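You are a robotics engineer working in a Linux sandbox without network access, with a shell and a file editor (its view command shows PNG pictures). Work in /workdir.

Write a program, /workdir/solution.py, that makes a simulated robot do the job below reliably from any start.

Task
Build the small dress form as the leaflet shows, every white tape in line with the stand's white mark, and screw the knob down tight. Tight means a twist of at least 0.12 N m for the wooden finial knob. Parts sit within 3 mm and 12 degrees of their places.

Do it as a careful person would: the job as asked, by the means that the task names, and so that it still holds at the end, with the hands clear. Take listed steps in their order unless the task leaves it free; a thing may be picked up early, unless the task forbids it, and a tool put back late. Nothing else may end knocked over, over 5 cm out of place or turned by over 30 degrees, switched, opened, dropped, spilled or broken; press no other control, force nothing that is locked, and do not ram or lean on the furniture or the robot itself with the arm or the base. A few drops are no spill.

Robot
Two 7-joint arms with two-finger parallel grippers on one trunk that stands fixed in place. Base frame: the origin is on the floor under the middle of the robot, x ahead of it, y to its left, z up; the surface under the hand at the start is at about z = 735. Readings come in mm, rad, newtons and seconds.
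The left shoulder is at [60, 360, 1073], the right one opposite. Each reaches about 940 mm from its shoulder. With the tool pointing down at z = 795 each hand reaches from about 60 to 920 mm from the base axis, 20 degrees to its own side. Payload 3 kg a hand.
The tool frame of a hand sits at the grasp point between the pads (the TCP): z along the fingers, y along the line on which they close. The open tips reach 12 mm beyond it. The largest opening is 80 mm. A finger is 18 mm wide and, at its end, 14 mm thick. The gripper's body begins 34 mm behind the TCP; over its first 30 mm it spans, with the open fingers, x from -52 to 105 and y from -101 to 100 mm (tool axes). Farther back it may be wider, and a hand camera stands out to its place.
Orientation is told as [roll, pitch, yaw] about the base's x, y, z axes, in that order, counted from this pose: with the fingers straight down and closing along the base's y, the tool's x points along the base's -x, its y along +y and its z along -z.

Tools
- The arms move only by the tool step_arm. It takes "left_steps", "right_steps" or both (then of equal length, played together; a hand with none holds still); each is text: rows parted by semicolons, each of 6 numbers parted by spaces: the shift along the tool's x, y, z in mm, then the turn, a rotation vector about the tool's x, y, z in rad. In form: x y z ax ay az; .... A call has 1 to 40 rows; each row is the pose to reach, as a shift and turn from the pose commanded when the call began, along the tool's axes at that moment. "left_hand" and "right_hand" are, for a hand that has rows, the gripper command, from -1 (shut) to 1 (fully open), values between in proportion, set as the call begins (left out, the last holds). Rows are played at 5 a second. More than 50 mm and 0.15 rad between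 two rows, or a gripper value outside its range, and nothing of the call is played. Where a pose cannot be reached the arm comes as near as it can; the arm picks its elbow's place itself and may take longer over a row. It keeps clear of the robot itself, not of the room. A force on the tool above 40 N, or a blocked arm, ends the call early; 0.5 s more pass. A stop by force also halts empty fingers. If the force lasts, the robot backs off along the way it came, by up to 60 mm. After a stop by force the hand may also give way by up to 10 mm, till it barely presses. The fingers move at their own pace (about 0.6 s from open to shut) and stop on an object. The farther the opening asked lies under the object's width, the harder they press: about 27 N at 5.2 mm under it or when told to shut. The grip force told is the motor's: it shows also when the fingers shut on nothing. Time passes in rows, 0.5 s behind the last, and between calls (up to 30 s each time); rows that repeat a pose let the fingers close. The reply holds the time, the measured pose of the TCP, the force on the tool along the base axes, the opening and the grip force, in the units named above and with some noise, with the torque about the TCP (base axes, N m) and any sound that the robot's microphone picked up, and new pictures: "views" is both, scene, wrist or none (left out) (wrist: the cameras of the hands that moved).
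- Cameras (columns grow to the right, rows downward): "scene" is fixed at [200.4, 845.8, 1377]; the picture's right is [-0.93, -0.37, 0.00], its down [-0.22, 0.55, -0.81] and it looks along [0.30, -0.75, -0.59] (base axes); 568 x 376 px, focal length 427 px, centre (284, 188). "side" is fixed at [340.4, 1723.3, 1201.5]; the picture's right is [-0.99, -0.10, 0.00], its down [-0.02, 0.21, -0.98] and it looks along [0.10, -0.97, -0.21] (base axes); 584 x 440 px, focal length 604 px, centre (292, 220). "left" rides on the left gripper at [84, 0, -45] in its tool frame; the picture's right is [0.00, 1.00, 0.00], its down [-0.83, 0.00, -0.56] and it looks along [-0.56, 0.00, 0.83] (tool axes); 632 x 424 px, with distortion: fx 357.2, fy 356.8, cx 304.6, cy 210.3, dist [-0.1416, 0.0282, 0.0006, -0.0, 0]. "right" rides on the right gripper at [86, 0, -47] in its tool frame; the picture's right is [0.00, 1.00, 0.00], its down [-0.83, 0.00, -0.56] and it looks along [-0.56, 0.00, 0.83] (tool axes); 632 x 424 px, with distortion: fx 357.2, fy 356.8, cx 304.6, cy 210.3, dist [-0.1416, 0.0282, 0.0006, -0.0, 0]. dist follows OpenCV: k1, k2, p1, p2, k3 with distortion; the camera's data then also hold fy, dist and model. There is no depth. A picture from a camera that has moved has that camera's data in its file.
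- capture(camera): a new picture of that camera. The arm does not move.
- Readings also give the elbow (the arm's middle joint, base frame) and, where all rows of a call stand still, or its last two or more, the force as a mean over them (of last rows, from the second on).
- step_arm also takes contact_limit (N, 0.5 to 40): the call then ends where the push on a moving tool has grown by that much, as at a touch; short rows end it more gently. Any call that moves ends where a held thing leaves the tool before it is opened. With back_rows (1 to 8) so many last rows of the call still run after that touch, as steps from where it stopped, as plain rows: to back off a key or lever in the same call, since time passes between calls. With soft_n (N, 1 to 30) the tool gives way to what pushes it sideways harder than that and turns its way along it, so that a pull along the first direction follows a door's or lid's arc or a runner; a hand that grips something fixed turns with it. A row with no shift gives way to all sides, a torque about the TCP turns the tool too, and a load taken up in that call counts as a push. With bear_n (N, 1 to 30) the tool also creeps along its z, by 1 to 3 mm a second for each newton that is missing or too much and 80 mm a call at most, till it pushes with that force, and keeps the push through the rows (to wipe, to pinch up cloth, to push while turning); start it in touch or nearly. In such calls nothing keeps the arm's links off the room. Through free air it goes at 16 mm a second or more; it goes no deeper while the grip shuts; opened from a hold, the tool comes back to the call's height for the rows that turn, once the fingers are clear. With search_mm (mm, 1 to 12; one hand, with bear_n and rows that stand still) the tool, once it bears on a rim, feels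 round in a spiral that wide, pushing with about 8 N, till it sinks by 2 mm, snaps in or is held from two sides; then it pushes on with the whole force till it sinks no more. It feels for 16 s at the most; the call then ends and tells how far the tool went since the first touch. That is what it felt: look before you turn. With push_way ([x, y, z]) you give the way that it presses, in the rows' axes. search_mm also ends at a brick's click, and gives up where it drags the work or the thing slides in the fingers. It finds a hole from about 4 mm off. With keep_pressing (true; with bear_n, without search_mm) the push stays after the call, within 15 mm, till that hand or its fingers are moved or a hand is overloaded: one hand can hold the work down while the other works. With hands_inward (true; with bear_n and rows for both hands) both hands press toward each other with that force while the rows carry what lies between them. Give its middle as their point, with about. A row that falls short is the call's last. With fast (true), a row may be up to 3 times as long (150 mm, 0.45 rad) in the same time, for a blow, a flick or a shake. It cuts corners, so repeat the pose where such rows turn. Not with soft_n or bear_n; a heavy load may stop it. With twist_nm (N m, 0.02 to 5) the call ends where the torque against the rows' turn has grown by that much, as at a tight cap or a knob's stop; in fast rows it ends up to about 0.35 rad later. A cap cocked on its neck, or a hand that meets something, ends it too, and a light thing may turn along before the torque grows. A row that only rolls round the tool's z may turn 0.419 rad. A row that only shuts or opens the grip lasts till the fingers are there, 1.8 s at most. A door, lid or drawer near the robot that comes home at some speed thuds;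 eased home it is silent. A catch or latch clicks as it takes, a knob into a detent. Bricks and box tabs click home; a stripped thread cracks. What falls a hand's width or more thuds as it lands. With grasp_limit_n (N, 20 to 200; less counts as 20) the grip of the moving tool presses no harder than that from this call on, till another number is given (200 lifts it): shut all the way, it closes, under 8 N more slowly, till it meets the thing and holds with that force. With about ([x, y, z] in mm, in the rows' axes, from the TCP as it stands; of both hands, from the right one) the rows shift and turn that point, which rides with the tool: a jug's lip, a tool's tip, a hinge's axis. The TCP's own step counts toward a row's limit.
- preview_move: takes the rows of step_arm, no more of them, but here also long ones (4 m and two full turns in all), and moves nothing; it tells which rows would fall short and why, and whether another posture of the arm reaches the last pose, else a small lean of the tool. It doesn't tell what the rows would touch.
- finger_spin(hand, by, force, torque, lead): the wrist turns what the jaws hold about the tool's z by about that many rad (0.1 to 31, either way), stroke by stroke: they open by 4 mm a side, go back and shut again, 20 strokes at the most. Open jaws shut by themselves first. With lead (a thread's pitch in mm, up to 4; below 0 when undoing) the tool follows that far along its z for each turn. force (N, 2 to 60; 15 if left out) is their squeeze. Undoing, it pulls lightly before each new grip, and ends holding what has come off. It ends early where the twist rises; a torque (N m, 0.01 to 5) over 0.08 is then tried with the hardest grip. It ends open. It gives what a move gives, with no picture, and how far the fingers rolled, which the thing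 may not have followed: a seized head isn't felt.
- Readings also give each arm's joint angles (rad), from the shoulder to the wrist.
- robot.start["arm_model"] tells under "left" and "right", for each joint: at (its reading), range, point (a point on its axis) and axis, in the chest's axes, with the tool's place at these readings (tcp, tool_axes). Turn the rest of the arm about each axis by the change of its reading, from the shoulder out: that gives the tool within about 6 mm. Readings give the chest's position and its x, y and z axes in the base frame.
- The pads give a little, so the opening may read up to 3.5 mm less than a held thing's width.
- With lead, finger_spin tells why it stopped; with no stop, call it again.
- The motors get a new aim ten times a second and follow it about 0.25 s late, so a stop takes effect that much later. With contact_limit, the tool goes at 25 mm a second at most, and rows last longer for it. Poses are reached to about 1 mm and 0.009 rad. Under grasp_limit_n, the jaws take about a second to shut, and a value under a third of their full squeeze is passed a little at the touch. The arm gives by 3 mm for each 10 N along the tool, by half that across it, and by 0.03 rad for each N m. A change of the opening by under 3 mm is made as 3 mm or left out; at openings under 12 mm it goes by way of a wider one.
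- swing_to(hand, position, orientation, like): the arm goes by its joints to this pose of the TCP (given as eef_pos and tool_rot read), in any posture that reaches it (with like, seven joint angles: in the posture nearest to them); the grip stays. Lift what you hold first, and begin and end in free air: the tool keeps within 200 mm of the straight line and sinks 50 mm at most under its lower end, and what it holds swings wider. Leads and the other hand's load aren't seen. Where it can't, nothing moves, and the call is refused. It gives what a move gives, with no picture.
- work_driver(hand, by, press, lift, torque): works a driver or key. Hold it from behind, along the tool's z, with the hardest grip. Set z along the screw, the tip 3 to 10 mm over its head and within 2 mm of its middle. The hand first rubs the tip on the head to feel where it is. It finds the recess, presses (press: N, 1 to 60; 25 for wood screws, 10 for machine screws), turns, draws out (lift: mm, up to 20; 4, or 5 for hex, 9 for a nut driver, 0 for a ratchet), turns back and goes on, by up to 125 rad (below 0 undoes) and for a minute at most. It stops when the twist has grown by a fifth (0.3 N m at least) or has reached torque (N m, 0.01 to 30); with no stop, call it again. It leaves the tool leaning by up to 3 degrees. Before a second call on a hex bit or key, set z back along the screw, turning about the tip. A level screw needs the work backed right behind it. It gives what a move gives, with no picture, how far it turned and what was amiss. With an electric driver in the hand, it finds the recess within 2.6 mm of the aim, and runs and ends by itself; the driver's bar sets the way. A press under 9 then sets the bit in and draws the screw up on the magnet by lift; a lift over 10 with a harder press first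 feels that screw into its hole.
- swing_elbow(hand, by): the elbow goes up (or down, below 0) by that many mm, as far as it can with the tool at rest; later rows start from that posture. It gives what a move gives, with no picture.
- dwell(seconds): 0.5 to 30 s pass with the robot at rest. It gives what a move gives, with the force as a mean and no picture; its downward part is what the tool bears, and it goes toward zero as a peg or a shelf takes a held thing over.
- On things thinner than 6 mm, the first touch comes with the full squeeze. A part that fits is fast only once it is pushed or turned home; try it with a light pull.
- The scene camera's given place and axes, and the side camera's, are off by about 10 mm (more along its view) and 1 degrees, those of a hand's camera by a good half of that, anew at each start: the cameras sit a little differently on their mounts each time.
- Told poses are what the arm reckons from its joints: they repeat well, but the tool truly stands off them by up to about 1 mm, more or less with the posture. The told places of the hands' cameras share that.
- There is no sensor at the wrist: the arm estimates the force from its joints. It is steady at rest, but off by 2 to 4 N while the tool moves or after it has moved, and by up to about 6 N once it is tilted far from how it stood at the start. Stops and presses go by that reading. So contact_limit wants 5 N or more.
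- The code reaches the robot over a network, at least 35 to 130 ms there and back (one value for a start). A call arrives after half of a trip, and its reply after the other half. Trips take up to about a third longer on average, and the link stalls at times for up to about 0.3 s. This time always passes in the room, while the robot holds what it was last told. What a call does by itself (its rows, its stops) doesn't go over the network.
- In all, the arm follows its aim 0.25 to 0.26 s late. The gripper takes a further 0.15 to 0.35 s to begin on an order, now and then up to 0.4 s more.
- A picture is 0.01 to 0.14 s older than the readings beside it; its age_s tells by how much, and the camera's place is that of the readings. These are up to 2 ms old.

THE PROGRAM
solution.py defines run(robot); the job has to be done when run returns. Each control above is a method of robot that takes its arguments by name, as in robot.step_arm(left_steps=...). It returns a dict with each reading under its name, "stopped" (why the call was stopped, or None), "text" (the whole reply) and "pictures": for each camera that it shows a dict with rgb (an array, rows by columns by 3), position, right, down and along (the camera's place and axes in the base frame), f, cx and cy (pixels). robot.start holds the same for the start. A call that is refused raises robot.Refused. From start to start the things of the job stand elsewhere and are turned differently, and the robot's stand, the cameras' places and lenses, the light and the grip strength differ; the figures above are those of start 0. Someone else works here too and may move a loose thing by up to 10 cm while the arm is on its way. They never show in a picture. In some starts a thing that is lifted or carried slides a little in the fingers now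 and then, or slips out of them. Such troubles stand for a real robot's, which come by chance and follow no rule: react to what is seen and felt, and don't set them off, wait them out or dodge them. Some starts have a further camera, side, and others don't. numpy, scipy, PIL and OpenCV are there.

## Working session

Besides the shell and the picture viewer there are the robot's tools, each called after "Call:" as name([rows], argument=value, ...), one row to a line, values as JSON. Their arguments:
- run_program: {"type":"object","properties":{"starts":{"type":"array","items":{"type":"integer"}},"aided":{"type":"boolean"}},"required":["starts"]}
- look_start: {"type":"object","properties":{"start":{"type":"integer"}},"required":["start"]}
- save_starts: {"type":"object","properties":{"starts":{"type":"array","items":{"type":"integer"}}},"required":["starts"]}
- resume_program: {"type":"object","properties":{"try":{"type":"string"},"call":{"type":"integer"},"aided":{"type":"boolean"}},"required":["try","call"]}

Start 0 reads:
time: 0.0
left_eef_pos: [489.5, 234.7, 1006.4]
left_tool_rot: [0.0, 0.0, 0.002]
left_wrist_force: [0.0, 0.0, 0.0]
left_wrist_torque: [0.0, 0.0, 0.0]
left_width: 80.2
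left_gripper_force: 0.0
left_joint angles: [0.159, -0.216, 0.124, 2.491, 0.035, 0.866, 0.258]
left_elbow: [70.0, 347.9, 1399.0]
right_eef_pos: [473.7, -240.6, 1006.8]
right_tool_rot: [-0.001, 0.002, 0.002]
right_wrist_force: [0.0, 0.0, 0.0]
right_wrist_torque: [0.0, 0.0, 0.0]
right_width: 80.2
right_gripper_force: 0.0
right_joint angles: [0.15, -0.269, 0.129, 2.541, 0.044, 0.869, 0.246]
right_elbow: [54.0, -350.1, 1399.0]
chest position: [0.0, 0.1, 1072.8]
chest axes: [[1.0, 0.0004, 0.0], [-0.0004, 1.0, 0.0], [0.0, 0.0, 1.0]]
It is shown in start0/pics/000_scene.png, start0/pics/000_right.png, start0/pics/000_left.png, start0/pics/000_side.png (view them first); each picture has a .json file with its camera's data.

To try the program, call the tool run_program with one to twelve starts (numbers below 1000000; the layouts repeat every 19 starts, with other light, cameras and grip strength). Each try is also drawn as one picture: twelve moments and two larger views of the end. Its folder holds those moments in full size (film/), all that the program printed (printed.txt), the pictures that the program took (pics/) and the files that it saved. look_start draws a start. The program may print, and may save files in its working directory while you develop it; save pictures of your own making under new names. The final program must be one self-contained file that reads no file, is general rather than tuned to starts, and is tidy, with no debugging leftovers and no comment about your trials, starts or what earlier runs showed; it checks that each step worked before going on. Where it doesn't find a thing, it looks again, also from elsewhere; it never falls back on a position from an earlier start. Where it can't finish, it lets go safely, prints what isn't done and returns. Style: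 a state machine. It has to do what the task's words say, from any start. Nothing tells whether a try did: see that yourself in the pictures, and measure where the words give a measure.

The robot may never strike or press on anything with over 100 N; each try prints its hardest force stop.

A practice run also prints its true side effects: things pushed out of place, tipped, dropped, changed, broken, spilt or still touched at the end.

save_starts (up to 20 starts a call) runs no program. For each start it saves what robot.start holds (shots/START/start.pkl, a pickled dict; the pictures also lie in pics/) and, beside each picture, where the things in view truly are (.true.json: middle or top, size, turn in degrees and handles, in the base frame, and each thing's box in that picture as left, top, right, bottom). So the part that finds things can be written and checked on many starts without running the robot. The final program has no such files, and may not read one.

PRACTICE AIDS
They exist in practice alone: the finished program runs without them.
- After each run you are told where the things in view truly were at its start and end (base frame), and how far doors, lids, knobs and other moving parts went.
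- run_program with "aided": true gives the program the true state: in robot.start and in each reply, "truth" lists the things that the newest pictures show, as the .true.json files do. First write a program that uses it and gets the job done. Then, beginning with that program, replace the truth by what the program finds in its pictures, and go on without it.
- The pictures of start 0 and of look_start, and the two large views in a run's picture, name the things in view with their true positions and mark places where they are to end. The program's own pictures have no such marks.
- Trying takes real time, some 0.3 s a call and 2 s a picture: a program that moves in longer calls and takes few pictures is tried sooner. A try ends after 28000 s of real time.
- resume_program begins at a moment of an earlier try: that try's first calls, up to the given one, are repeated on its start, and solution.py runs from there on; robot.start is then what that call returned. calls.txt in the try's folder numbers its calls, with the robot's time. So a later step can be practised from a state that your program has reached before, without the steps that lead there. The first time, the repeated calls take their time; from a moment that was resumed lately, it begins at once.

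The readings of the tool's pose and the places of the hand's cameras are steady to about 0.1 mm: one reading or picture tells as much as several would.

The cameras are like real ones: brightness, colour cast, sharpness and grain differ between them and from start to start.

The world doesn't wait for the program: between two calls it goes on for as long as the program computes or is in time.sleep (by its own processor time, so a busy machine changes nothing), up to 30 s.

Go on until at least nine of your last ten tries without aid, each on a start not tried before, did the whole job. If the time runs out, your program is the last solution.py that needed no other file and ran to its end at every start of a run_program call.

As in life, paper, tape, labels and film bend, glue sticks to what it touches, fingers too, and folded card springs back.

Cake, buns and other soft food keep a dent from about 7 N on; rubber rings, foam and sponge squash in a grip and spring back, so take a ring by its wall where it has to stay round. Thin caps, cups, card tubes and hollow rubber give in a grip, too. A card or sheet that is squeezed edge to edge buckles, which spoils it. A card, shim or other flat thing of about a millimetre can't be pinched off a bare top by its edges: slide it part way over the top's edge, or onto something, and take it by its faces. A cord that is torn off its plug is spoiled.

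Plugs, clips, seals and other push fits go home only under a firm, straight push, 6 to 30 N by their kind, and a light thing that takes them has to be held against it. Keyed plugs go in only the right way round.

```bash
cd /workdir; ls -laR . | head -60; cat start0/pics/*.json; nproc; free -g; python3 -c "import cv2, scipy, numpy; print(cv2.__version__, scipy.__version__, numpy.__version__)"
```

```text
.:
total 16
drwxr-xr-x  4 agent agent 4096 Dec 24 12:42 .
drwxr-xr-x 22 root  root  4096 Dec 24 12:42 ..
drwxr-xr-x  2 agent agent 4096 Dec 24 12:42 pics
drwxr-xr-x  3 agent agent 4096 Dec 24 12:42 start0

./pics:
total 8
drwxr-xr-x 2 agent agent 4096 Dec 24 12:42 .
drwxr-xr-x 4 agent agent 4096 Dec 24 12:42 ..

./start0:
total 12
drwxr-xr-x 3 agent agent 4096 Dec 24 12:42 .
drwxr-xr-x 4 agent agent 4096 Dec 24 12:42 ..
drwxr-xr-x 2 agent agent 4096 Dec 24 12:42 pics

./start0/pics:
total 1324
drwxr-xr-x 2 agent agent   4096 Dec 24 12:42 .
drwxr-xr-x 3 agent agent   4096 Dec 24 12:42 ..
-rw-r--r-- 1 agent agent    270 Jan  1  1970 000_left.json
-rw-r--r-- 1 agent agent 317396 Jan  1  1970 000_left.png
-rw-r--r-- 1 agent agent    267 Jan  1  1970 000_right.json
-rw-r--r-- 1 agent agent 343795 Jan  1  1970 000_right.png
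-rw-r--r-- 1 agent agent    196 Jan  1  1970 000_scene.json
-rw-r--r-- 1 agent agent 323247 Jan  1  1970 000_scene.png
-rw-r--r-- 1 agent agent    197 Jan  1  1970 000_side.json
-rw-r--r-- 1 agent agent 342340 Jan  1  1970 000_side.png
{"position": [405.2, 234.5, 1051.7], "right": [-0.0017, 1.0, -0.0003], "down": [0.8265, 0.0016, 0.5629], "along": [0.5629, 0.0007, -0.8265], "f": 357.2, "cx": 304.6, "cy": 210.3, "fy": 356.8, "dist": [-0.1416, 0.0282, 0.0006, -0.0, 0], "model": "radial", "age_s": 0.025}{"position": [387.3, -241.5, 1054.2], "right": [-0.001, 1.0, -0.0007], "down": [0.8274, 0.0013, 0.5615], "along": [0.5615, 0.0, -0.8275], "f": 357.2, "cx": 304.6, "cy": 210.3, "fy": 356.8, "dist": [-0.1416, 0.0282, 0.0006, -0.0, 0], "model": "radial", "age_s": 0.034}{"position": [200.4, 845.8, 1377.0], "right": [-0.9279, -0.3729, 0.0], "down": [-0.221, 0.5499, -0.8055], "along": [0.3004, -0.7474, -0.5926], "f": 426.9, "cx": 284.0, "cy": 188.0, "age_s": 0.101}{"position": [340.4, 1723.3, 1201.5], "right": [-0.9945, -0.1044, 0.0], "down": [-0.0221, 0.2103, -0.9774], "along": [0.1021, -0.972, -0.2115], "f": 604.4, "cx": 292.0, "cy": 220.0, "age_s": 0.104}2
               total        used        free      shared  buff/cache   available
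Mem:               3           0           3           0           0           3
Swap:              0           0           0
4.12.0 1.16.1 2.3.5
```

View /workdir/start0/pics/000_scene.png

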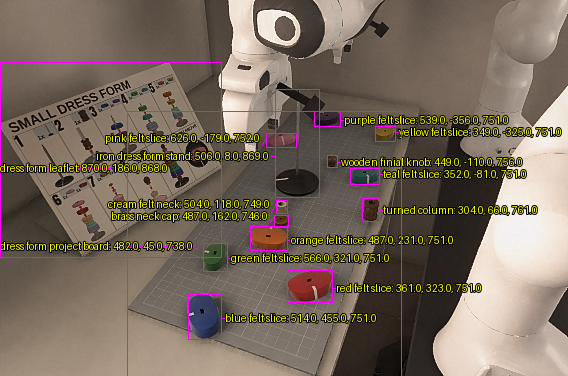

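View /workdir/start0/pics/000_right.png

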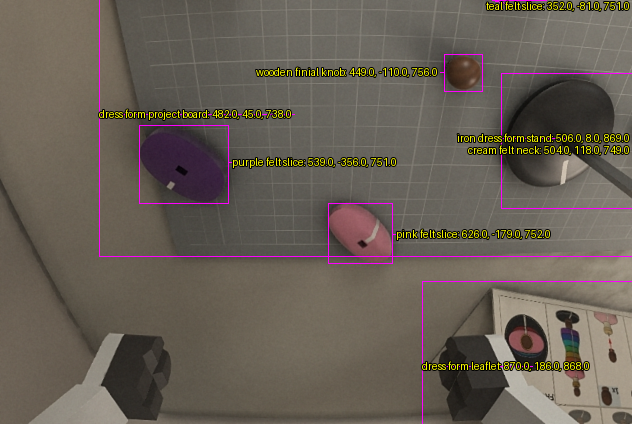

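View /workdir/start0/pics/000_left.png

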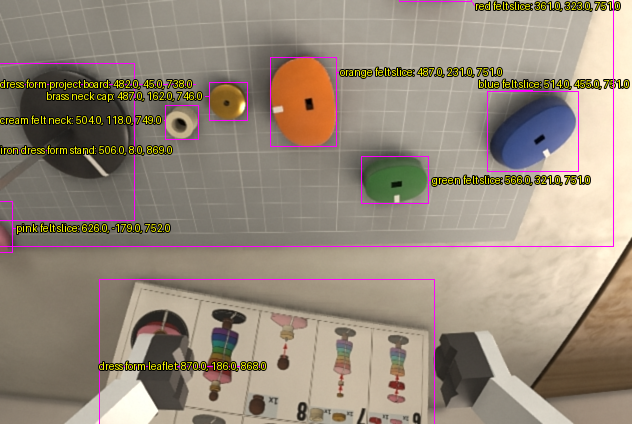

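View /workdir/start0/pics/000_side.png

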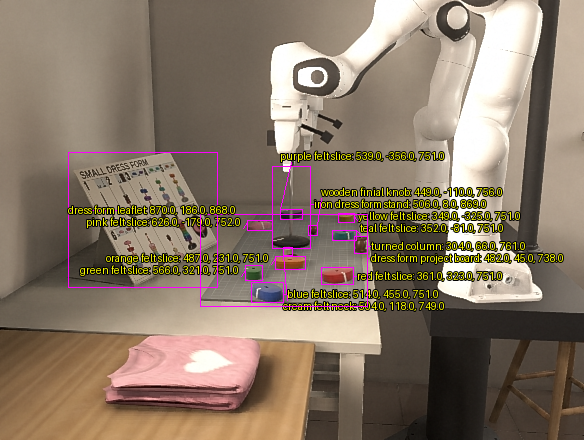

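Call:
save_starts(starts=[0,1,2,3,4,5,6,7,8,9,10,11,12,13,14,15,16,17,18])

```text
shots/0: start.pkl, pics/000_scene.true.json, pics/000_right.true.json, pics/000_left.true.json, pics/000_side.true.json
shots/1: start.pkl, pics/000_scene.true.json, pics/000_right.true.json, pics/000_left.true.json, pics/000_side.true.json
shots/2: start.pkl, pics/000_scene.true.json, pics/000_right.true.json, pics/000_left.true.json, pics/000_side.true.json
shots/3: start.pkl, pics/000_scene.true.json, pics/000_right.true.json, pics/000_left.true.json, pics/000_side.true.json
shots/4: start.pkl, pics/000_scene.true.json, pics/000_right.true.json, pics/000_left.true.json, pics/000_side.true.json
shots/5: start.pkl, pics/000_scene.true.json, pics/000_right.true.json, pics/000_left.true.json, pics/000_side.true.json
shots/6: start.pkl, pics/000_scene.true.json, pics/000_right.true.json, pics/000_left.true.json, pics/000_side.true.json
shots/7: start.pkl, pics/000_scene.true.json, pics/000_right.true.json, pics/000_left.true.json, pics/000_side.true.json
shots/8: start.pkl, pics/000_scene.true.json, pics/000_right.true.json, pics/000_left.true.json, pics/000_side.true.json
shots/9: start.pkl, pics/000_scene.true.json, pics/000_right.true.json, pics/000_left.true.json, pics/000_side.true.json
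shots/10: start.pkl, pics/000_scene.true.json, pics/000_right.true.json, pics/000_left.true.json, pics/000_side.true.json
shots/11: start.pkl, pics/000_scene.true.json, pics/000_right.true.json, pics/000_left.true.json, pics/000_side.true.json
shots/12: start.pkl, pics/000_scene.true.json, pics/000_right.true.json, pics/000_left.true.json, pics/000_side.true.json
shots/13: start.pkl, pics/000_scene.true.json, pics/000_right.true.json, pics/000_left.true.json, pics/000_side.true.json
shots/14: start.pkl, pics/000_scene.true.json, pics/000_right.true.json, pics/000_left.true.json, pics/000_side.true.json
shots/15: start.pkl, pics/000_scene.true.json, pics/000_right.true.json, pics/000_left.true.json, pics/000_side.true.json
shots/16: start.pkl, pics/000_scene.true.json, pics/000_right.true.json, pics/000_left.true.json, pics/000_side.true.json
shots/17: start.pkl, pics/000_scene.true.json, pics/000_right.true.json, pics/000_left.true.json, pics/000_side.true.json
shots/18: start.pkl, pics/000_scene.true.json, pics/000_right.true.json, pics/000_left.true.json, pics/000_side.true.json
```

```bash
cd /workdir; ls shots/0 shots/0/pics; cat shots/0/pics/000_scene.true.json; echo; python3 -c "
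import pickle
d=pickle.load(open('shots/0/start.pkl','rb'))
for k,v in d.items():
    if k=='pictures':
        for c,p in v.items(): print(c,{a:(b if a!='rgb' else b.shape) for a,b in p.items()})
    else: print(k,repr(v))
"
```

```text
shots/0:
pics
start.pkl

shots/0/pics:
000_left.json
000_left.png
000_left.true.json
000_right.json
000_right.png
000_right.true.json
000_scene.json
000_scene.png
000_scene.true.json
000_side.json
000_side.png
000_side.true.json
{"time_s": 0.0, "things": [{"name": "iron dress form stand", "centre": [506.0, 8.0, 869.0], "size": [112.0, 112.0, 256.0], "yaw": 112.0, "tilt": 0, "foot_top_z": [741.0, 997.0], "box": [275, 89, 319, 197]}, {"name": "turned column", "centre": [304.0, 66.0, 761.0], "size": [34.0, 34.0, 40.0], "yaw": 7.0, "tilt": 0, "foot_top_z": [741.0, 781.0], "box": [362, 198, 379, 221]}, {"name": "purple felt slice", "centre": [539.0, -356.0, 751.0], "size": [86.0, 55.0, 20.0], "yaw": 49.0, "tilt": 0, "foot_top_z": [741.0, 761.0], "box": [314, 111, 340, 126]}, {"name": "blue felt slice", "centre": [514.0, 455.0, 751.0], "size": [86.0, 55.0, 20.0], "yaw": 132.0, "tilt": 0, "foot_top_z": [741.0, 761.0], "box": [188, 294, 221, 339]}, {"name": "teal felt slice", "centre": [352.0, -81.0, 751.0], "size": [78.0, 50.0, 20.0], "yaw": -143.0, "tilt": 0, "foot_top_z": [741.0, 761.0], "box": [350, 168, 379, 184]}, {"name": "green felt slice", "centre": [566.0, 321.0, 751.0], "size": [64.0, 43.0, 20.0], "yaw": 99.0, "tilt": 0, "foot_top_z": [741.0, 761.0], "box": [203, 243, 227, 271]}, {"name": "yellow felt slice", "centre": [349.0, -325.0, 751.0], "size": [72.0, 49.0, 20.0], "yaw": 66.0, "tilt": 0, "foot_top_z": [741.0, 761.0], "box": [375, 126, 395, 141]}, {"name": "orange felt slice", "centre": [487.0, 231.0, 751.0], "size": [79.0, 54.0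, 20.0], "yaw": 9.0, "tilt": 0, "foot_top_z": [741.0, 761.0], "box": [250, 226, 287, 250]}, {"name": "red felt slice", "centre": [361.0, 323.0, 751.0], "size": [88.0, 54.0, 20.0], "yaw": -137.0, "tilt": 0, "foot_top_z": [741.0, 761.0], "box": [287, 270, 332, 302]}, {"name": "pink felt slice", "centre": [626.0, -179.0, 752.0], "size": [91.0, 47.0, 22.0], "yaw": -137.0, "tilt": 0, "foot_top_z": [741.0, 763.0], "box": [266, 133, 296, 147]}, {"name": "cream felt neck", "centre": [504.0, 118.0, 749.0], "size": [26.0, 26.0, 16.0], "yaw": -4.0, "tilt": 0, "foot_top_z": [741.0, 757.0], "box": [276, 200, 287, 213]}, {"name": "brass neck cap", "centre": [487.0, 162.0, 746.0], "size": [32.0, 32.0, 11.0], "yaw": -101.0, "tilt": 0, "foot_top_z": [741.0, 752.0], "box": [274, 215, 288, 227]}, {"name": "wooden finial knob", "centre": [449.0, -110.0, 756.0], "size": [27.0, 27.0, 31.0], "yaw": -5.0, "tilt": 0, "foot_top_z": [741.0, 772.0], "box": [327, 155, 337, 167]}, {"name": "dress form project board", "centre": [482.0, 45.0, 738.0], "size": [880.0, 360.0, 6.0], "yaw": -89.0, "tilt": 0, "foot_top_z": [735.0, 741.0], "box": [127, 111, 401, 376]}, {"name": "dress form leaflet", "centre": [870.0, 186.0, 868.0], "size": [420.0, 193.0, 265.0], "yaw": -105.0, "tilt": 0, "foot_top_z": [735.0, 1000.0], "box": [0, 62, 221, 257]}]}
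stopped None
text 'time: 0.0\nleft_eef_pos: [489.5, 234.7, 1006.4]\nleft_tool_rot: [0.0, 0.0, 0.002]\nleft_wrist_force: [0.0, 0.0, 0.0]\nleft_wrist_torque: [0.0, 0.0, 0.0]\nleft_width: 80.2\nleft_gripper_force: 0.0\nleft_joint angles: [0.159, -0.216, 0.124, 2.491, 0.035, 0.866, 0.258]\nleft_elbow: [70.0, 347.9, 1399.0]\nright_eef_pos: [473.7, -240.6, 1006.8]\nright_tool_rot: [-0.001, 0.002, 0.002]\nright_wrist_force: [0.0, 0.0, 0.0]\nright_wrist_torque: [0.0, 0.0, 0.0]\nright_width: 80.2\nright_gripper_force: 0.0\nright_joint angles: [0.15, -0.269, 0.129, 2.541, 0.044, 0.869, 0.246]\nright_elbow: [54.0, -350.1, 1399.0]\nchest position: [0.0, 0.1, 1072.8]\nchest axes: [[1.0, 0.0004, 0.0], [-0.0004, 1.0, 0.0], [0.0, 0.0, 1.0]]'
time 0.0
left_eef_pos [489.5, 234.7, 1006.4]
left_tool_rot [0.0, 0.0, 0.002]
left_wrist_force [0.0, 0.0, 0.0]
left_wrist_torque [0.0, 0.0, 0.0]
left_width 80.2
left_gripper_force 0.0
left_joint angles [0.159, -0.216, 0.124, 2.491, 0.035, 0.866, 0.258]
left_elbow [70.0, 347.9, 1399.0]
right_eef_pos [473.7, -240.6, 1006.8]
right_tool_rot [-0.001, 0.002, 0.002]
right_wrist_force [0.0, 0.0, 0.0]
right_wrist_torque [0.0, 0.0, 0.0]
right_width 80.2
right_gripper_force 0.0
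right_joint angles [0.15, -0.269, 0.129, 2.541, 0.044, 0.869, 0.246]
right_elbow [54.0, -350.1, 1399.0]
chest position [0.0, 0.1, 1072.8]
chest axes [[1.0, 0.0004, 0.0], [-0.0004, 1.0, 0.0], [0.0, 0.0, 1.0]]
scene {'position': array([ 200.4,  845.8, 1377. ]), 'right': array([-0.9279, -0.3729,  0.    ]), 'down': array([-0.221 ,  0.5499, -0.8055]), 'along': array([ 0.3004, -0.7474, -0.5926]), 'f': 426.9, 'cx': 284.0, 'cy': 188.0, 'age_s': 0.101, 'rgb': (376, 568, 3)}
right {'position': array([ 387.3, -241.5, 1054.2]), 'right': array([-1.e-03,  1.e+00, -7.e-04]), 'down': array([0.8274, 0.0013, 0.5615]), 'along': array([ 0.5615,  0.    , -0.8275]), 'f': 357.2, 'cx': 304.6, 'cy': 210.3, 'fy': 356.8, 'dist': array([-0.1416,  0.0282,  0.0006, -0.    ,  0.    ]), 'model': 'radial', 'age_s': 0.034, 'rgb': (424, 632, 3)}
left {'position': array([ 405.2,  234.5, 1051.7]), 'right': array([-1.7e-03,  1.0e+00, -3.0e-04]), 'down': array([0.8265, 0.0016, 0.5629]), 'along': array([ 5.629e-01,  7.000e-04, -8.265e-01]), 'f': 357.2, 'cx': 304.6, 'cy': 210.3, 'fy': 356.8, 'dist': array([-0.1416,  0.0282,  0.0006, -0.    ,  0.    ]), 'model': 'radial', 'age_s': 0.025, 'rgb': (424, 632, 3)}
side {'position': array([ 340.4, 1723.3, 1201.5]), 'right': array([-0.9945, -0.1044,  0.    ]), 'down': array([-0.0221,  0.2103, -0.9774]), 'along': array([ 0.1021, -0.972 , -0.2115]), 'f': 604.4, 'cx': 292.0, 'cy': 220.0, 'age_s': 0.104, 'rgb': (440, 584, 3)}
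arm_model {'left': {'at': [0.15848, -0.2159, 0.12444, 2.48971, 0.03473, 0.86568, 0.25901], 'range': [[-2.86234, 2.86234], [-1.72788, 1.72788], [-2.86234, 2.86234], [0.10472, 3.03687], [-2.86234, 2.86234], [-0.57596, 3.12414], [-3.64774, 2.07694]], 'point': [[60.0, 360.0, 0.0], [60.0, 360.0, 0.0], [-6.8, 370.7, 308.7], [70.5, 347.9, 326.2], [404.4, 257.0, 140.3], [404.4, 257.0, 140.3], [489.5, 234.6, 33.4]], 'axis': [[0.0, 0.0, -1.0], [0.1579, 0.9875, 0.0], [0.2115, -0.0338, -0.9768], [0.2764, 0.9607, 0.0266], [-0.7368, 0.1941, 0.6476], [0.2548, 0.967, 0.0002], [-0.0007, 0.0, 1.0]], 'slides': [False, False, False, False, False, False, False], 'tcp': [489.6, 234.6, -66.6], 'tool_axes': [[-1.0, -0.0014, -0.0007], [-0.0014, 1.0, 0.0], [0.0007, 0.0, -1.0]]}, 'right': {'at': [0.15062, -0.26808, 0.12933, 2.5405, 0.04398, 0.86882, 0.24574], 'range': [[-2.86234, 2.86234], [-1.72788, 1.72788], [-2.86234, 2.86234], [0.10472, 3.03687], [-2.86234, 2.86234], [-0.57596, 3.12414], [-3.64774, 2.07694]], 'point': [[60.0, -360.0, 0.0], [60.0, -360.0, 0.0], [-22.8, -372.6, 304.7], [53.6, -350.2, 326.4], [388.5, -262.2, 140.9], [388.5, -262.2, 140.9], [473.7, -240.8, 33.8]], 'axis': [[0.0, 0.0, 1.0], [-0.15, 0.9887, 0.0], [-0.2619, -0.0397, 0.9643], [-0.2717, 0.9618, -0.0342], [0.7397, 0.186, -0.6467], [-0.2443, 0.9697, -0.0006], [-0.0011, -0.0009, -1.0]], 'slides': [False, False, False, False, False, False, False], 'tcp': [473.6, -240.9, -66.2], 'tool_axes': [[-1.0, -0.001, 0.0011], [-0.001, 1.0, -0.0009], [-0.0011, -0.0009, -1.0]]}}
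```

```bash
cd /workdir; python3 -c "
import json,pickle
for s in range(19):
    th={}
    for c in ['scene','side','left','right']:
        try:
            for t in json.load(open(f'shots/{s}/pics/000_{c}.true.json'))['things']: th[t['name']]=t
        except FileNotFoundError: print('no',c)
    d=pickle.load(open(f'shots/{s}/start.pkl','rb'))
    print('=== start',s, d['left_eef_pos'], d['right_eef_pos'], d['chest position'], d['pictures']['scene']['position'], d['pictures']['scene']['rgb'].shape, d['pictures']['left']['rgb'].shape,d['pictures']['left']['f'])
    for n,t in th.items(): print('  ',n,t['centre'],t['size'],t['yaw'],t['tilt'])
"
```

```text
=== start 0 [489.5, 234.7, 1006.4] [473.7, -240.6, 1006.8] [0.0, 0.1, 1072.8] [ 200.4  845.8 1377. ] (376, 568, 3) (424, 632, 3) 357.2
   iron dress form stand [506.0, 8.0, 869.0] [112.0, 112.0, 256.0] 112.0 0
   turned column [304.0, 66.0, 761.0] [34.0, 34.0, 40.0] 7.0 0
   purple felt slice [539.0, -356.0, 751.0] [86.0, 55.0, 20.0] 49.0 0
   blue felt slice [514.0, 455.0, 751.0] [86.0, 55.0, 20.0] 132.0 0
   teal felt slice [352.0, -81.0, 751.0] [78.0, 50.0, 20.0] -143.0 0
   green felt slice [566.0, 321.0, 751.0] [64.0, 43.0, 20.0] 99.0 0
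   yellow felt slice [349.0, -325.0, 751.0] [72.0, 49.0, 20.0] 66.0 0
   orange felt slice [487.0, 231.0, 751.0] [79.0, 54.0, 20.0] 9.0 0
   red felt slice [361.0, 323.0, 751.0] [88.0, 54.0, 20.0] -137.0 0
   pink felt slice [626.0, -179.0, 752.0] [91.0, 47.0, 22.0] -137.0 0
   cream felt neck [504.0, 118.0, 749.0] [26.0, 26.0, 16.0] -4.0 0
   brass neck cap [487.0, 162.0, 746.0] [32.0, 32.0, 11.0] -101.0 0
   wooden finial knob [449.0, -110.0, 756.0] [27.0, 27.0, 31.0] -5.0 0
   dress form project board [482.0, 45.0, 738.0] [880.0, 360.0, 6.0] -89.0 0
   dress form leaflet [870.0, 186.0, 868.0] [420.0, 193.0, 265.0] -105.0 0
=== start 1 [572.6, 169.9, 1080.4] [534.5, -345.9, 1054.7] [0.1, -0.0, 1072.8] [ 141.2  723.  1539.9] (376, 568, 3) (424, 632, 3) 357.2
   iron dress form stand [329.0, 39.0, 869.0] [112.0, 112.0, 256.0] 179.0 0
   turned column [369.0, 211.0, 761.0] [34.0, 34.0, 40.0] -43.0 0
   purple felt slice [454.0, 12.0, 751.0] [86.0, 55.0, 20.0] 105.0 0
   blue felt slice [455.0, 312.0, 751.0] [86.0, 55.0, 20.0] 173.0 0
   teal felt slice [471.0, -183.0, 751.0] [78.0, 50.0, 20.0] 156.0 0
   green felt slice [591.0, 48.0, 751.0] [64.0, 43.0, 20.0] 84.0 0
   yellow felt slice [395.0, -405.0, 750.0] [72.0, 49.0, 20.0] 141.0 11
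   orange felt slice [566.0, 414.0, 751.0] [79.0, 54.0, 20.0] 78.0 0
   red felt slice [326.0, 461.0, 751.0] [88.0, 54.0, 20.0] -136.0 0
   pink felt slice [574.0, -53.0, 752.0] [91.0, 47.0, 22.0] 40.0 0
   cream felt neck [343.0, -326.0, 749.0] [26.0, 26.0, 16.0] 173.0 0
   brass neck cap [321.0, 357.0, 746.0] [32.0, 32.0, 11.0] 18.0 0
   wooden finial knob [269.0, -295.0, 756.0] [27.0, 27.0, 31.0] 30.0 0
   dress form leaflet [794.0, 174.0, 868.0] [420.0, 193.0, 265.0] -103.0 0
   dress form project board [425.0, 40.0, 738.0] [880.0, 360.0, 6.0] -90.0 0
=== start 2 [540.8, 116.0, 1028.1] [423.9, -324.5, 1043.2] [-0.0, -0.1, 1073.1] [ 921.9 -520.6 1572.5] (376, 568, 3) (424, 632, 3) 357.2
   iron dress form stand [520.0, -60.0, 869.0] [112.0, 112.0, 256.0] -90.0 0
   turned column [403.0, -127.0, 761.0] [34.0, 34.0, 40.0] 164.0 0
   purple felt slice [479.0, -455.0, 751.0] [86.0, 55.0, 20.0] 36.0 0
   blue felt slice [537.0, 318.0, 751.0] [86.0, 55.0, 20.0] -125.0 0
   teal felt slice [382.0, -229.0, 751.0] [78.0, 50.0, 20.0] 56.0 0
   green felt slice [600.0, 122.0, 751.0] [64.0, 43.0, 20.0] 40.0 0
   yellow felt slice [376.0, -447.0, 751.0] [72.0, 49.0, 20.0] 71.0 0
   orange felt slice [336.0, 135.0, 751.0] [79.0, 54.0, 20.0] 124.0 0
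   red felt slice [329.0, -21.0, 751.0] [88.0, 54.0, 20.0] 9.0 0
   pink felt slice [633.0, -182.0, 752.0] [91.0, 47.0, 22.0] 161.0 0
   cream felt neck [291.0, -369.0, 748.0] [26.0, 26.0, 16.0] 133.0 28
   brass neck cap [414.0, 23.0, 746.0] [32.0, 32.0, 11.0] -88.0 0
   wooden finial knob [519.0, -150.0, 756.0] [27.0, 27.0, 31.0] 89.0 0
   dress form project board [475.0, -60.0, 738.0] [880.0, 360.0, 6.0] -90.0 0
   dress form leaflet [828.0, 154.0, 868.0] [420.0, 193.0, 265.0] -88.0 0
=== start 3 [542.2, 347.7, 1090.2] [578.1, -161.4, 1059.1] [-0.2, -0.0, 1073.1] [  91.3  719.6 1472.6] (376, 568, 3) (424, 632, 3) 357.2
   iron dress form stand [472.0, 73.0, 869.0] [112.0, 112.0, 256.0] -166.0 0
   turned column [403.0, 434.0, 761.0] [34.0, 34.0, 40.0] -24.0 0
   purple felt slice [274.0, -266.0, 751.0] [86.0, 55.0, 20.0] 6.0 0
   blue felt slice [523.0, 433.0, 751.0] [86.0, 55.0, 20.0] 57.0 0
   teal felt slice [391.0, -212.0, 751.0] [78.0, 50.0, 20.0] 4.0 0
   green felt slice [563.0, 282.0, 751.0] [64.0, 43.0, 20.0] 27.0 0
   yellow felt slice [381.0, -133.0, 751.0] [72.0, 49.0, 20.0] 2.0 0
   orange felt slice [302.0, 168.0, 751.0] [79.0, 54.0, 20.0] -57.0 0
   red felt slice [304.0, 360.0, 751.0] [88.0, 54.0, 20.0] 157.0 0
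   pink felt slice [554.0, -121.0, 752.0] [91.0, 47.0, 22.0] 22.0 0
   cream felt neck [447.0, -433.0, 749.0] [26.0, 26.0, 16.0] -68.0 0
   brass neck cap [292.0, 54.0, 746.0] [32.0, 32.0, 11.0] -155.0 0
   wooden finial knob [348.0, 59.0, 756.0] [27.0, 27.0, 31.0] -143.0 0
   dress form leaflet [748.0, 162.0, 868.0] [420.0, 193.0, 265.0] -93.0 0
   dress form project board [423.0, 1.0, 738.0] [880.0, 360.0, 6.0] -90.0 0
=== start 4 [569.0, 144.8, 1007.2] [511.3, -386.6, 1091.8] [0.1, 0.1, 1073.0] [ 102.8  708.9 1453.2] (376, 568, 3) (424, 632, 3) 357.2
   iron dress form stand [474.0, -13.0, 869.0] [112.0, 112.0, 256.0] 81.0 0
   turned column [318.0, 65.0, 761.0] [34.0, 34.0, 40.0] 138.0 0
   purple felt slice [498.0, -156.0, 751.0] [86.0, 55.0, 20.0] -95.0 0
   blue felt slice [535.0, 394.0, 751.0] [86.0, 55.0, 20.0] 75.0 0
   teal felt slice [350.0, -153.0, 751.0] [78.0, 50.0, 20.0] -6.0 0
   green felt slice [602.0, 142.0, 751.0] [64.0, 43.0, 20.0] 96.0 0
   yellow felt slice [428.0, -467.0, 749.0] [72.0, 49.0, 20.0] -60.0 8
   orange felt slice [441.0, 197.0, 751.0] [79.0, 54.0, 20.0] -15.0 0
   red felt slice [307.0, 209.0, 751.0] [88.0, 54.0, 20.0] -75.0 0
   pink felt slice [627.0, -283.0, 752.0] [91.0, 47.0, 22.0] 23.0 0
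   cream felt neck [291.0, -80.0, 748.0] [26.0, 26.0, 16.0] 24.0 25
   brass neck cap [449.0, 114.0, 746.0] [32.0, 32.0, 11.0] 167.0 0
   wooden finial knob [427.0, -142.0, 756.0] [27.0, 27.0, 31.0] 136.0 0
   dress form leaflet [830.0, 95.0, 868.0] [420.0, 193.0, 265.0] -83.0 0
   dress form project board [475.0, -10.0, 738.0] [880.0, 360.0, 6.0] -90.0 0
=== start 5 [517.0, 235.4, 1013.0] [561.9, -172.5, 1089.5] [0.0, -0.0, 1073.0] [   9.7  745.8 1425.7] (376, 568, 3) (424, 632, 3) 357.2
   iron dress form stand [471.0, 108.0, 869.0] [112.0, 112.0, 256.0] 75.0 0
   turned column [298.0, 151.0, 761.0] [34.0, 34.0, 40.0] 15.0 0
   purple felt slice [405.0, -205.0, 751.0] [86.0, 55.0, 20.0] 114.0 0
   blue felt slice [548.0, 428.0, 751.0] [86.0, 55.0, 20.0] 142.0 0
   teal felt slice [273.0, -259.0, 751.0] [78.0, 50.0, 20.0] 68.0 0
   green felt slice [547.0, 318.0, 751.0] [64.0, 43.0, 20.0] 123.0 0
   yellow felt slice [448.0, -93.0, 751.0] [72.0, 49.0, 20.0] 67.0 0
   orange felt slice [390.0, 284.0, 751.0] [79.0, 54.0, 20.0] 6.0 0
   red felt slice [268.0, 267.0, 751.0] [88.0, 54.0, 20.0] -75.0 0
   pink felt slice [639.0, -372.0, 746.0] [91.0, 47.0, 22.0] 110.0 0
   cream felt neck [274.0, 88.0, 749.0] [26.0, 26.0, 16.0] 83.0 0
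   brass neck cap [276.0, 387.0, 746.0] [32.0, 32.0, 11.0] -76.0 0
   wooden finial knob [261.0, -66.0, 756.0] [27.0, 27.0, 31.0] -70.0 0
   dress form leaflet [756.0, 168.0, 868.0] [420.0, 193.0, 265.0] -89.0 0
   dress form project board [425.0, 22.0, 738.0] [880.0, 360.0, 6.0] -90.0 0
=== start 6 [582.1, 17.5, 1042.4] [388.9, -355.1, 1057.3] [-0.1, 0.0, 1072.9] [ 212.2  701.8 1468.2] (376, 568, 3) (424, 632, 3) 357.2
   iron dress form stand [573.0, -58.0, 869.0] [112.0, 112.0, 256.0] -90.0 0
   turned column [471.0, -125.0, 761.0] [34.0, 34.0, 40.0] 36.0 0
   purple felt slice [476.0, -413.0, 751.0] [86.0, 55.0, 20.0] 171.0 0
   blue felt slice [524.0, 364.0, 751.0] [86.0, 55.0, 20.0] 15.0 0
   teal felt slice [413.0, -45.0, 751.0] [78.0, 50.0, 20.0] 172.0 0
   green felt slice [633.0, 99.0, 751.0] [64.0, 43.0, 20.0] 137.0 0
   yellow felt slice [448.0, -506.0, 750.0] [72.0, 49.0, 20.0] -131.0 9
   orange felt slice [460.0, 108.0, 751.0] [79.0, 54.0, 20.0] 36.0 0
   red felt slice [402.0, 290.0, 751.0] [88.0, 54.0, 20.0] -39.0 0
   pink felt slice [622.0, -423.0, 752.0] [91.0, 47.0, 22.0] -58.0 0
   cream felt neck [362.0, -160.0, 749.0] [26.0, 26.0, 16.0] 156.0 0
   brass neck cap [574.0, -160.0, 746.0] [32.0, 32.0, 11.0] 55.0 0
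   wooden finial knob [377.0, -372.0, 756.0] [27.0, 27.0, 31.0] 8.0 0
   dress form project board [528.0, -58.0, 738.0] [880.0, 360.0, 6.0] -90.0 0
   dress form leaflet [868.0, 93.0, 868.0] [420.0, 193.0, 265.0] -83.0 0
=== start 7 [545.4, 219.0, 1060.6] [506.8, -270.0, 1094.0] [-0.0, -0.0, 1073.0] [ 984.6  908.2 1565.2] (376, 568, 3) (424, 632, 3) 357.2
   iron dress form stand [613.0, -28.0, 869.0] [112.0, 112.0, 256.0] -179.0 0
   turned column [423.0, -112.0, 761.0] [34.0, 34.0, 40.0] 146.0 0
   purple felt slice [621.0, -318.0, 751.0] [86.0, 55.0, 20.0] 101.0 0
   blue felt slice [594.0, 223.0, 751.0] [86.0, 55.0, 20.0] -43.0 0
   teal felt slice [463.0, -329.0, 751.0] [78.0, 50.0, 20.0] -120.0 0
   green felt slice [643.0, 80.0, 751.0] [64.0, 43.0, 20.0] 76.0 0
   yellow felt slice [491.0, -199.0, 751.0] [72.0, 49.0, 20.0] 12.0 0
   orange felt slice [461.0, 268.0, 751.0] [79.0, 54.0, 20.0] 46.0 0
   red felt slice [424.0, 16.0, 751.0] [88.0, 54.0, 20.0] 46.0 0
   pink felt slice [707.0, -220.0, 752.0] [91.0, 47.0, 22.0] -164.0 0
   cream felt neck [557.0, -469.0, 749.0] [26.0, 26.0, 16.0] 111.0 0
   brass neck cap [404.0, 138.0, 746.0] [32.0, 32.0, 11.0] 106.0 0
   wooden finial knob [501.0, -75.0, 756.0] [27.0, 27.0, 31.0] 39.0 0
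   dress form project board [582.0, -101.0, 738.0] [880.0, 360.0, 6.0] -90.0 0
=== start 8 [477.9, 79.7, 1011.7] [471.7, -436.1, 1087.6] [-0.0, -0.0, 1072.9] [ 812.6 -550.6 1683.9] (376, 568, 3) (424, 632, 3) 357.2
   iron dress form stand [464.0, -77.0, 869.0] [112.0, 112.0, 256.0] -25.0 0
   turned column [328.0, -163.0, 761.0] [34.0, 34.0, 40.0] 102.0 0
   purple felt slice [371.0, -358.0, 751.0] [86.0, 55.0, 20.0] -152.0 0
   blue felt slice [505.0, 296.0, 751.0] [86.0, 55.0, 20.0] 15.0 0
   teal felt slice [263.0, -210.0, 751.0] [78.0, 50.0, 20.0] 96.0 0
   green felt slice [492.0, 54.0, 751.0] [64.0, 43.0, 20.0] 156.0 0
   yellow felt slice [452.0, -499.0, 751.0] [72.0, 49.0, 20.0] -3.0 0
   orange felt slice [279.0, 74.0, 751.0] [79.0, 54.0, 20.0] -46.0 0
   red felt slice [295.0, 240.0, 751.0] [88.0, 54.0, 20.0] -33.0 0
   pink felt slice [563.0, -419.0, 752.0] [91.0, 47.0, 22.0] 72.0 0
   cream felt neck [579.0, -555.0, 749.0] [26.0, 26.0, 16.0] 148.0 0
   brass neck cap [445.0, -239.0, 746.0] [32.0, 32.0, 11.0] 27.0 0
   wooden finial knob [425.0, -182.0, 756.0] [27.0, 27.0, 31.0] 32.0 0
   dress form project board [436.0, -125.0, 738.0] [880.0, 360.0, 6.0] -90.0 0
   dress form leaflet [785.0, -12.0, 868.0] [420.0, 193.0, 265.0] -88.0 0
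=== start 9 [469.6, 234.2, 1021.3] [638.9, -178.7, 1015.6] [-0.1, -0.0, 1073.0] [ -95.5  941.5 1656. ] (376, 568, 3) (424, 632, 3) 357.2
   iron dress form stand [470.0, 40.0, 869.0] [112.0, 112.0, 256.0] -90.0 0
   turned column [304.0, -15.0, 761.0] [34.0, 34.0, 40.0] -158.0 0
   purple felt slice [475.0, -188.0, 751.0] [86.0, 55.0, 20.0] 64.0 0
   blue felt slice [472.0, 401.0, 751.0] [86.0, 55.0, 20.0] -74.0 0
   teal felt slice [337.0, -323.0, 751.0] [78.0, 50.0, 20.0] -33.0 0
   green felt slice [543.0, 172.0, 751.0] [64.0, 43.0, 20.0] -125.0 0
   yellow felt slice [283.0, -224.0, 751.0] [72.0, 49.0, 20.0] -134.0 0
   orange felt slice [306.0, 258.0, 751.0] [79.0, 54.0, 20.0] 84.0 0
   red felt slice [303.0, 406.0, 751.0] [88.0, 54.0, 20.0] -21.0 0
   pink felt slice [595.0, -173.0, 752.0] [91.0, 47.0, 22.0] -33.0 0
   cream felt neck [299.0, 56.0, 749.0] [26.0, 26.0, 16.0] -134.0 0
   brass neck cap [388.0, 204.0, 746.0] [32.0, 32.0, 11.0] 77.0 0
   wooden finial knob [283.0, 109.0, 756.0] [27.0, 27.0, 31.0] 127.0 0
   dress form leaflet [723.0, 137.0, 868.0] [420.0, 193.0, 265.0] -90.0 0
   dress form project board [425.0, 40.0, 738.0] [880.0, 360.0, 6.0] -90.0 0
=== start 10 [582.8, -29.6, 1074.0] [327.2, -454.8, 1073.3] [-0.1, 0.0, 1073.0] [ 978.7  641.3 1745.5] (376, 568, 3) (424, 632, 3) 357.2
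   iron dress form stand [578.0, -181.0, 869.0] [112.0, 112.0, 256.0] 167.0 0
   turned column [415.0, -301.0, 761.0] [34.0, 34.0, 40.0] 51.0 0
   purple felt slice [536.0, -653.0, 751.0] [86.0, 55.0, 20.0] 175.0 0
   blue felt slice [411.0, -200.0, 751.0] [86.0, 55.0, 20.0] -76.0 0
   teal felt slice [488.0, -374.0, 751.0] [78.0, 50.0, 20.0] -9.0 0
   green felt slice [727.0, -172.0, 751.0] [64.0, 43.0, 20.0] -113.0 0
   yellow felt slice [424.0, -736.0, 751.0] [72.0, 49.0, 20.0] 157.0 0
   orange felt slice [622.0, 92.0, 751.0] [79.0, 54.0, 20.0] 171.0 0
   red felt slice [485.0, 111.0, 751.0] [88.0, 54.0, 20.0] 119.0 0
   pink felt slice [739.0, -547.0, 752.0] [91.0, 47.0, 22.0] -148.0 0
   cream felt neck [606.0, -750.0, 749.0] [26.0, 26.0, 16.0] -126.0 0
   brass neck cap [447.0, -90.0, 746.0] [32.0, 32.0, 11.0] -49.0 0
   wooden finial knob [486.0, -32.0, 756.0] [27.0, 27.0, 31.0] -78.0 0
   dress form project board [573.0, -315.0, 738.0] [880.0, 360.0, 6.0] -90.0 0
=== start 11 [644.8, 232.1, 1067.8] [615.6, -268.3, 1081.2] [-0.2, -0.0, 1072.8] [ 555.7  712.  1589.6] (376, 568, 3) (424, 632, 3) 357.2
   iron dress form stand [503.0, -22.0, 869.0] [112.0, 112.0, 256.0] 114.0 0
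   turned column [316.0, 175.0, 761.0] [34.0, 34.0, 40.0] -61.0 0
   purple felt slice [443.0, -285.0, 751.0] [86.0, 55.0, 20.0] -88.0 0
   blue felt slice [554.0, 390.0, 751.0] [86.0, 55.0, 20.0] 5.0 0
   teal felt slice [370.0, 57.0, 751.0] [78.0, 50.0, 20.0] 110.0 0
   green felt slice [561.0, 207.0, 751.0] [64.0, 43.0, 20.0] -60.0 0
   yellow felt slice [330.0, -368.0, 751.0] [72.0, 49.0, 20.0] 5.0 0
   orange felt slice [430.0, 151.0, 751.0] [79.0, 54.0, 20.0] -166.0 0
   red felt slice [407.0, 306.0, 751.0] [88.0, 54.0, 20.0] 172.0 0
   pink felt slice [656.0, -85.0, 752.0] [91.0, 47.0, 22.0] 147.0 0
   cream felt neck [287.0, -134.0, 746.0] [26.0, 26.0, 16.0] -104.0 15
   brass neck cap [504.0, 290.0, 746.0] [32.0, 32.0, 11.0] -120.0 0
   wooden finial knob [515.0, -188.0, 756.0] [27.0, 27.0, 31.0] -52.0 0
   dress form leaflet [844.0, 204.0, 868.0] [420.0, 193.0, 265.0] -82.0 0
   dress form project board [480.0, -33.0, 738.0] [880.0, 360.0, 6.0] -91.0 0
=== start 12 [516.6, 264.5, 1005.6] [595.7, -190.3, 1035.4] [0.0, -0.0, 1073.0] [ -79.8    6.1 1495.6] (376, 568, 3) (424, 632, 3) 357.2
   iron dress form stand [484.0, 86.0, 869.0] [112.0, 112.0, 256.0] -178.0 0
   turned column [468.0, -38.0, 761.0] [34.0, 34.0, 40.0] 72.0 0
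   purple felt slice [511.0, -124.0, 751.0] [86.0, 55.0, 20.0] -65.0 0
   blue felt slice [458.0, 470.0, 751.0] [86.0, 55.0, 20.0] 93.0 0
   teal felt slice [373.0, -141.0, 751.0] [78.0, 50.0, 20.0] 57.0 0
   green felt slice [624.0, 14.0, 751.0] [64.0, 43.0, 20.0] -49.0 0
   yellow felt slice [347.0, -244.0, 751.0] [72.0, 49.0, 20.0] -147.0 0
   orange felt slice [421.0, 360.0, 751.0] [79.0, 54.0, 20.0] -11.0 0
   red felt slice [327.0, 112.0, 751.0] [88.0, 54.0, 20.0] -9.0 0
   pink felt slice [611.0, -243.0, 752.0] [91.0, 47.0, 22.0] -83.0 0
   cream felt neck [487.0, -303.0, 749.0] [26.0, 26.0, 16.0] 166.0 0
   brass neck cap [340.0, 212.0, 746.0] [32.0, 32.0, 11.0] 167.0 0
   wooden finial knob [458.0, 204.0, 756.0] [27.0, 27.0, 31.0] -24.0 0
   dress form project board [477.0, 52.0, 738.0] [880.0, 360.0, 6.0] -90.0 0
   dress form leaflet [853.0, 202.0, 868.0] [420.0, 193.0, 265.0] -74.0 0
=== start 13 [572.5, 152.2, 1080.2] [555.3, -317.0, 1005.1] [0.2, 0.1, 1073.0] [ 859.9 -484.2 1684.2] (376, 568, 3) (424, 632, 3) 357.2
   iron dress form stand [504.0, -40.0, 869.0] [112.0, 112.0, 256.0] -141.0 0
   turned column [364.0, 126.0, 761.0] [34.0, 34.0, 40.0] 77.0 0
   purple felt slice [324.0, -349.0, 751.0] [86.0, 55.0, 20.0] -54.0 0
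   blue felt slice [483.0, 357.0, 751.0] [86.0, 55.0, 20.0] -148.0 0
   teal felt slice [383.0, -250.0, 751.0] [78.0, 50.0, 20.0] -173.0 0
   green felt slice [607.0, 226.0, 751.0] [64.0, 43.0, 20.0] 145.0 0
   yellow felt slice [410.0, -483.0, 751.0] [72.0, 49.0, 20.0] 138.0 0
   orange felt slice [338.0, 349.0, 751.0] [79.0, 54.0, 20.0] -122.0 0
   red felt slice [325.0, 35.0, 751.0] [88.0, 54.0, 20.0] 5.0 0
   pink felt slice [650.0, -336.0, 752.0] [91.0, 47.0, 22.0] 65.0 0
   cream felt neck [500.0, -228.0, 749.0] [26.0, 26.0, 16.0] -105.0 0
   brass neck cap [570.0, 333.0, 746.0] [32.0, 32.0, 11.0] 0.0 0
   wooden finial knob [399.0, 193.0, 756.0] [27.0, 27.0, 31.0] -128.0 0
   dress form leaflet [793.0, 136.0, 868.0] [420.0, 193.0, 265.0] -84.0 0
   dress form project board [475.0, -60.0, 738.0] [880.0, 360.0, 6.0] -90.0 0
=== start 14 [505.1, 224.7, 1097.5] [615.6, -280.7, 1061.5] [0.1, -0.0, 1073.0] [ 333.1  749.9 1429.1] (376, 568, 3) (424, 632, 3) 357.2
   iron dress form stand [572.0, -145.0, 869.0] [112.0, 112.0, 256.0] 93.0 0
   turned column [360.0, 32.0, 761.0] [34.0, 34.0, 40.0] -106.0 0
   purple felt slice [426.0, -264.0, 751.0] [86.0, 55.0, 20.0] 170.0 0
   blue felt slice [629.0, 393.0, 751.0] [86.0, 55.0, 20.0] 33.0 0
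   teal felt slice [419.0, -160.0, 751.0] [78.0, 50.0, 20.0] 159.0 0
   green felt slice [667.0, 44.0, 751.0] [64.0, 43.0, 20.0] -166.0 0
   yellow felt slice [634.0, -395.0, 751.0] [72.0, 49.0, 20.0] 127.0 0
   orange felt slice [499.0, -23.0, 751.0] [79.0, 54.0, 20.0] -116.0 0
   red felt slice [545.0, 256.0, 751.0] [88.0, 54.0, 20.0] 130.0 0
   pink felt slice [712.0, -168.0, 751.0] [91.0, 47.0, 22.0] 127.0 9
   cream felt neck [546.0, 85.0, 749.0] [26.0, 26.0, 16.0] 17.0 0
   brass neck cap [440.0, 213.0, 746.0] [32.0, 32.0, 11.0] 6.0 0
   wooden finial knob [391.0, 209.0, 756.0] [27.0, 27.0, 31.0] 140.0 0
   dress form project board [525.0, -10.0, 738.0] [880.0, 360.0, 6.0] -90.0 0
   dress form leaflet [844.0, 113.0, 868.0] [420.0, 193.0, 265.0] -88.0 0
=== start 15 [638.7, 191.9, 1095.2] [564.8, -339.9, 1002.6] [0.2, 0.2, 1072.9] [  17.   713.8 1403.5] (376, 568, 3) (424, 632, 3) 357.2
   iron dress form stand [469.0, -36.0, 869.0] [112.0, 112.0, 256.0] -75.0 0
   turned column [427.0, 174.0, 761.0] [34.0, 34.0, 40.0] 119.0 0
   purple felt slice [494.0, -236.0, 751.0] [86.0, 55.0, 20.0] 66.0 0
   blue felt slice [510.0, 401.0, 751.0] [86.0, 55.0, 20.0] -93.0 0
   teal felt slice [397.0, -272.0, 751.0] [78.0, 50.0, 20.0] -84.0 0
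   green felt slice [644.0, -42.0, 751.0] [64.0, 43.0, 20.0] 177.0 0
   yellow felt slice [409.0, -449.0, 751.0] [72.0, 49.0, 20.0] -22.0 0
   orange felt slice [348.0, 145.0, 751.0] [79.0, 54.0, 20.0] 3.0 0
   red felt slice [337.0, 311.0, 751.0] [88.0, 54.0, 20.0] 2.0 0
   pink felt slice [593.0, -299.0, 752.0] [91.0, 47.0, 22.0] 109.0 0
   cream felt neck [523.0, -452.0, 749.0] [26.0, 26.0, 16.0] -87.0 0
   brass neck cap [508.0, 129.0, 746.0] [32.0, 32.0, 11.0] 83.0 0
   wooden finial knob [318.0, -92.0, 756.0] [27.0, 27.0, 31.0] -1.0 0
   dress form leaflet [837.0, 187.0, 868.0] [420.0, 193.0, 265.0] -85.0 0
   dress form project board [482.0, -22.0, 738.0] [880.0, 360.0, 6.0] -89.0 0
=== start 16 [409.3, 40.7, 1083.0] [390.4, -369.9, 1057.8] [0.1, -0.3, 1072.8] [  69.5  677.7 1507. ] (376, 568, 3) (424, 632, 3) 357.2
   iron dress form stand [524.0, -34.0, 869.0] [112.0, 112.0, 256.0] 171.0 0
   turned column [327.0, -192.0, 761.0] [34.0, 34.0, 40.0] 156.0 0
   purple felt slice [435.0, -245.0, 751.0] [86.0, 55.0, 20.0] -119.0 0
   blue felt slice [573.0, 409.0, 751.0] [86.0, 55.0, 20.0] -35.0 0
   teal felt slice [343.0, -71.0, 751.0] [78.0, 50.0, 20.0] 124.0 0
   green felt slice [529.0, 71.0, 751.0] [64.0, 43.0, 20.0] -10.0 0
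   yellow felt slice [343.0, -454.0, 750.0] [72.0, 49.0, 20.0] 43.0 12
   orange felt slice [416.0, 177.0, 751.0] [79.0, 54.0, 20.0] -159.0 0
   red felt slice [406.0, 406.0, 751.0] [88.0, 54.0, 20.0] 36.0 0
   pink felt slice [633.0, -343.0, 752.0] [91.0, 47.0, 22.0] -28.0 0
   cream felt neck [467.0, -379.0, 749.0] [26.0, 26.0, 16.0] -72.0 0
   brass neck cap [504.0, 145.0, 746.0] [32.0, 32.0, 11.0] 14.0 0
   wooden finial knob [308.0, -332.0, 756.0] [27.0, 27.0, 31.0] -155.0 0
   dress form project board [475.0, -10.0, 738.0] [880.0, 360.0, 6.0] -90.0 0
=== start 17 [484.3, 238.6, 1040.8] [558.7, -201.4, 1014.8] [-0.2, -0.1, 1073.0] [ 248.7  745.3 1495.7] (376, 568, 3) (424, 632, 3) 357.2
   iron dress form stand [401.0, 207.0, 869.0] [112.0, 112.0, 256.0] -178.0 0
   turned column [494.0, 334.0, 761.0] [34.0, 34.0, 40.0] 80.0 0
   purple felt slice [531.0, -347.0, 751.0] [86.0, 55.0, 20.0] -141.0 0
   blue felt slice [662.0, 352.0, 751.0] [86.0, 55.0, 20.0] 168.0 0
   teal felt slice [372.0, -170.0, 751.0] [78.0, 50.0, 20.0] -123.0 0
   green felt slice [682.0, 169.0, 751.0] [64.0, 43.0, 20.0] -108.0 0
   yellow felt slice [393.0, -314.0, 751.0] [72.0, 49.0, 20.0] -167.0 0
   orange felt slice [533.0, 77.0, 751.0] [79.0, 54.0, 20.0] 14.0 0
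   red felt slice [409.0, 366.0, 751.0] [88.0, 54.0, 20.0] 155.0 0
   pink felt slice [702.0, -372.0, 752.0] [91.0, 47.0, 22.0] 18.0 0
   cream felt neck [416.0, -3.0, 749.0] [26.0, 26.0, 16.0] -91.0 0
   brass neck cap [347.0, -20.0, 746.0] [32.0, 32.0, 11.0] -58.0 22
   wooden finial knob [381.0, -78.0, 756.0] [27.0, 27.0, 31.0] -88.0 0
   dress form project board [529.0, -31.0, 738.0] [880.0, 360.0, 6.0] -90.0 0
=== start 18 [478.0, 81.2, 995.8] [426.1, -340.6, 1083.1] [-0.1, -0.2, 1072.9] [  41.9  599.6 1436.9] (376, 568, 3) (424, 632, 3) 357.2
   iron dress form stand [570.0, -60.0, 869.0] [112.0, 112.0, 256.0] -90.0 0
   turned column [478.0, 37.0, 761.0] [34.0, 34.0, 40.0] 21.0 0
   purple felt slice [436.0, -291.0, 751.0] [86.0, 55.0, 20.0] -173.0 0
   blue felt slice [505.0, 332.0, 751.0] [86.0, 55.0, 20.0] -79.0 0
   teal felt slice [452.0, -72.0, 751.0] [78.0, 50.0, 20.0] 146.0 0
   green felt slice [657.0, 277.0, 751.0] [64.0, 43.0, 20.0] -10.0 0
   yellow felt slice [476.0, -519.0, 749.0] [72.0, 49.0, 20.0] 119.0 7
   orange felt slice [551.0, 204.0, 751.0] [79.0, 54.0, 20.0] -59.0 0
   red felt slice [370.0, 261.0, 751.0] [88.0, 54.0, 20.0] 51.0 0
   pink felt slice [628.0, -375.0, 752.0] [91.0, 47.0, 22.0] -157.0 0
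   cream felt neck [581.0, -506.0, 747.0] [26.0, 26.0, 16.0] -23.0 22
   brass neck cap [550.0, 28.0, 746.0] [32.0, 32.0, 11.0] -76.0 0
   wooden finial knob [369.0, -50.0, 756.0] [27.0, 27.0, 31.0] 71.0 0
   dress form project board [525.0, -60.0, 738.0] [880.0, 360.0, 6.0] -90.0 0
   dress form leaflet [864.0, 89.0, 868.0] [420.0, 193.0, 265.0] -83.0 0
```

```bash
cd /workdir; mkdir -p tmp; python3 -c "
from PIL import Image
for c in ['scene','left','right']:
    ims=[Image.open(f'shots/{s}/pics/000_{c}.png').convert('RGB') for s in range(19)]
    W,H=ims[0].size
    for k in range(0,19,9):
        M=Image.new('RGB',(W*3,H*3))
        for i,im in enumerate(ims[k:k+9]): M.paste(im,((i%3)*W,(i//3)*H))
        M.save(f'tmp/m_{c}_{k}.png')
"
```

```text
(no output)
```

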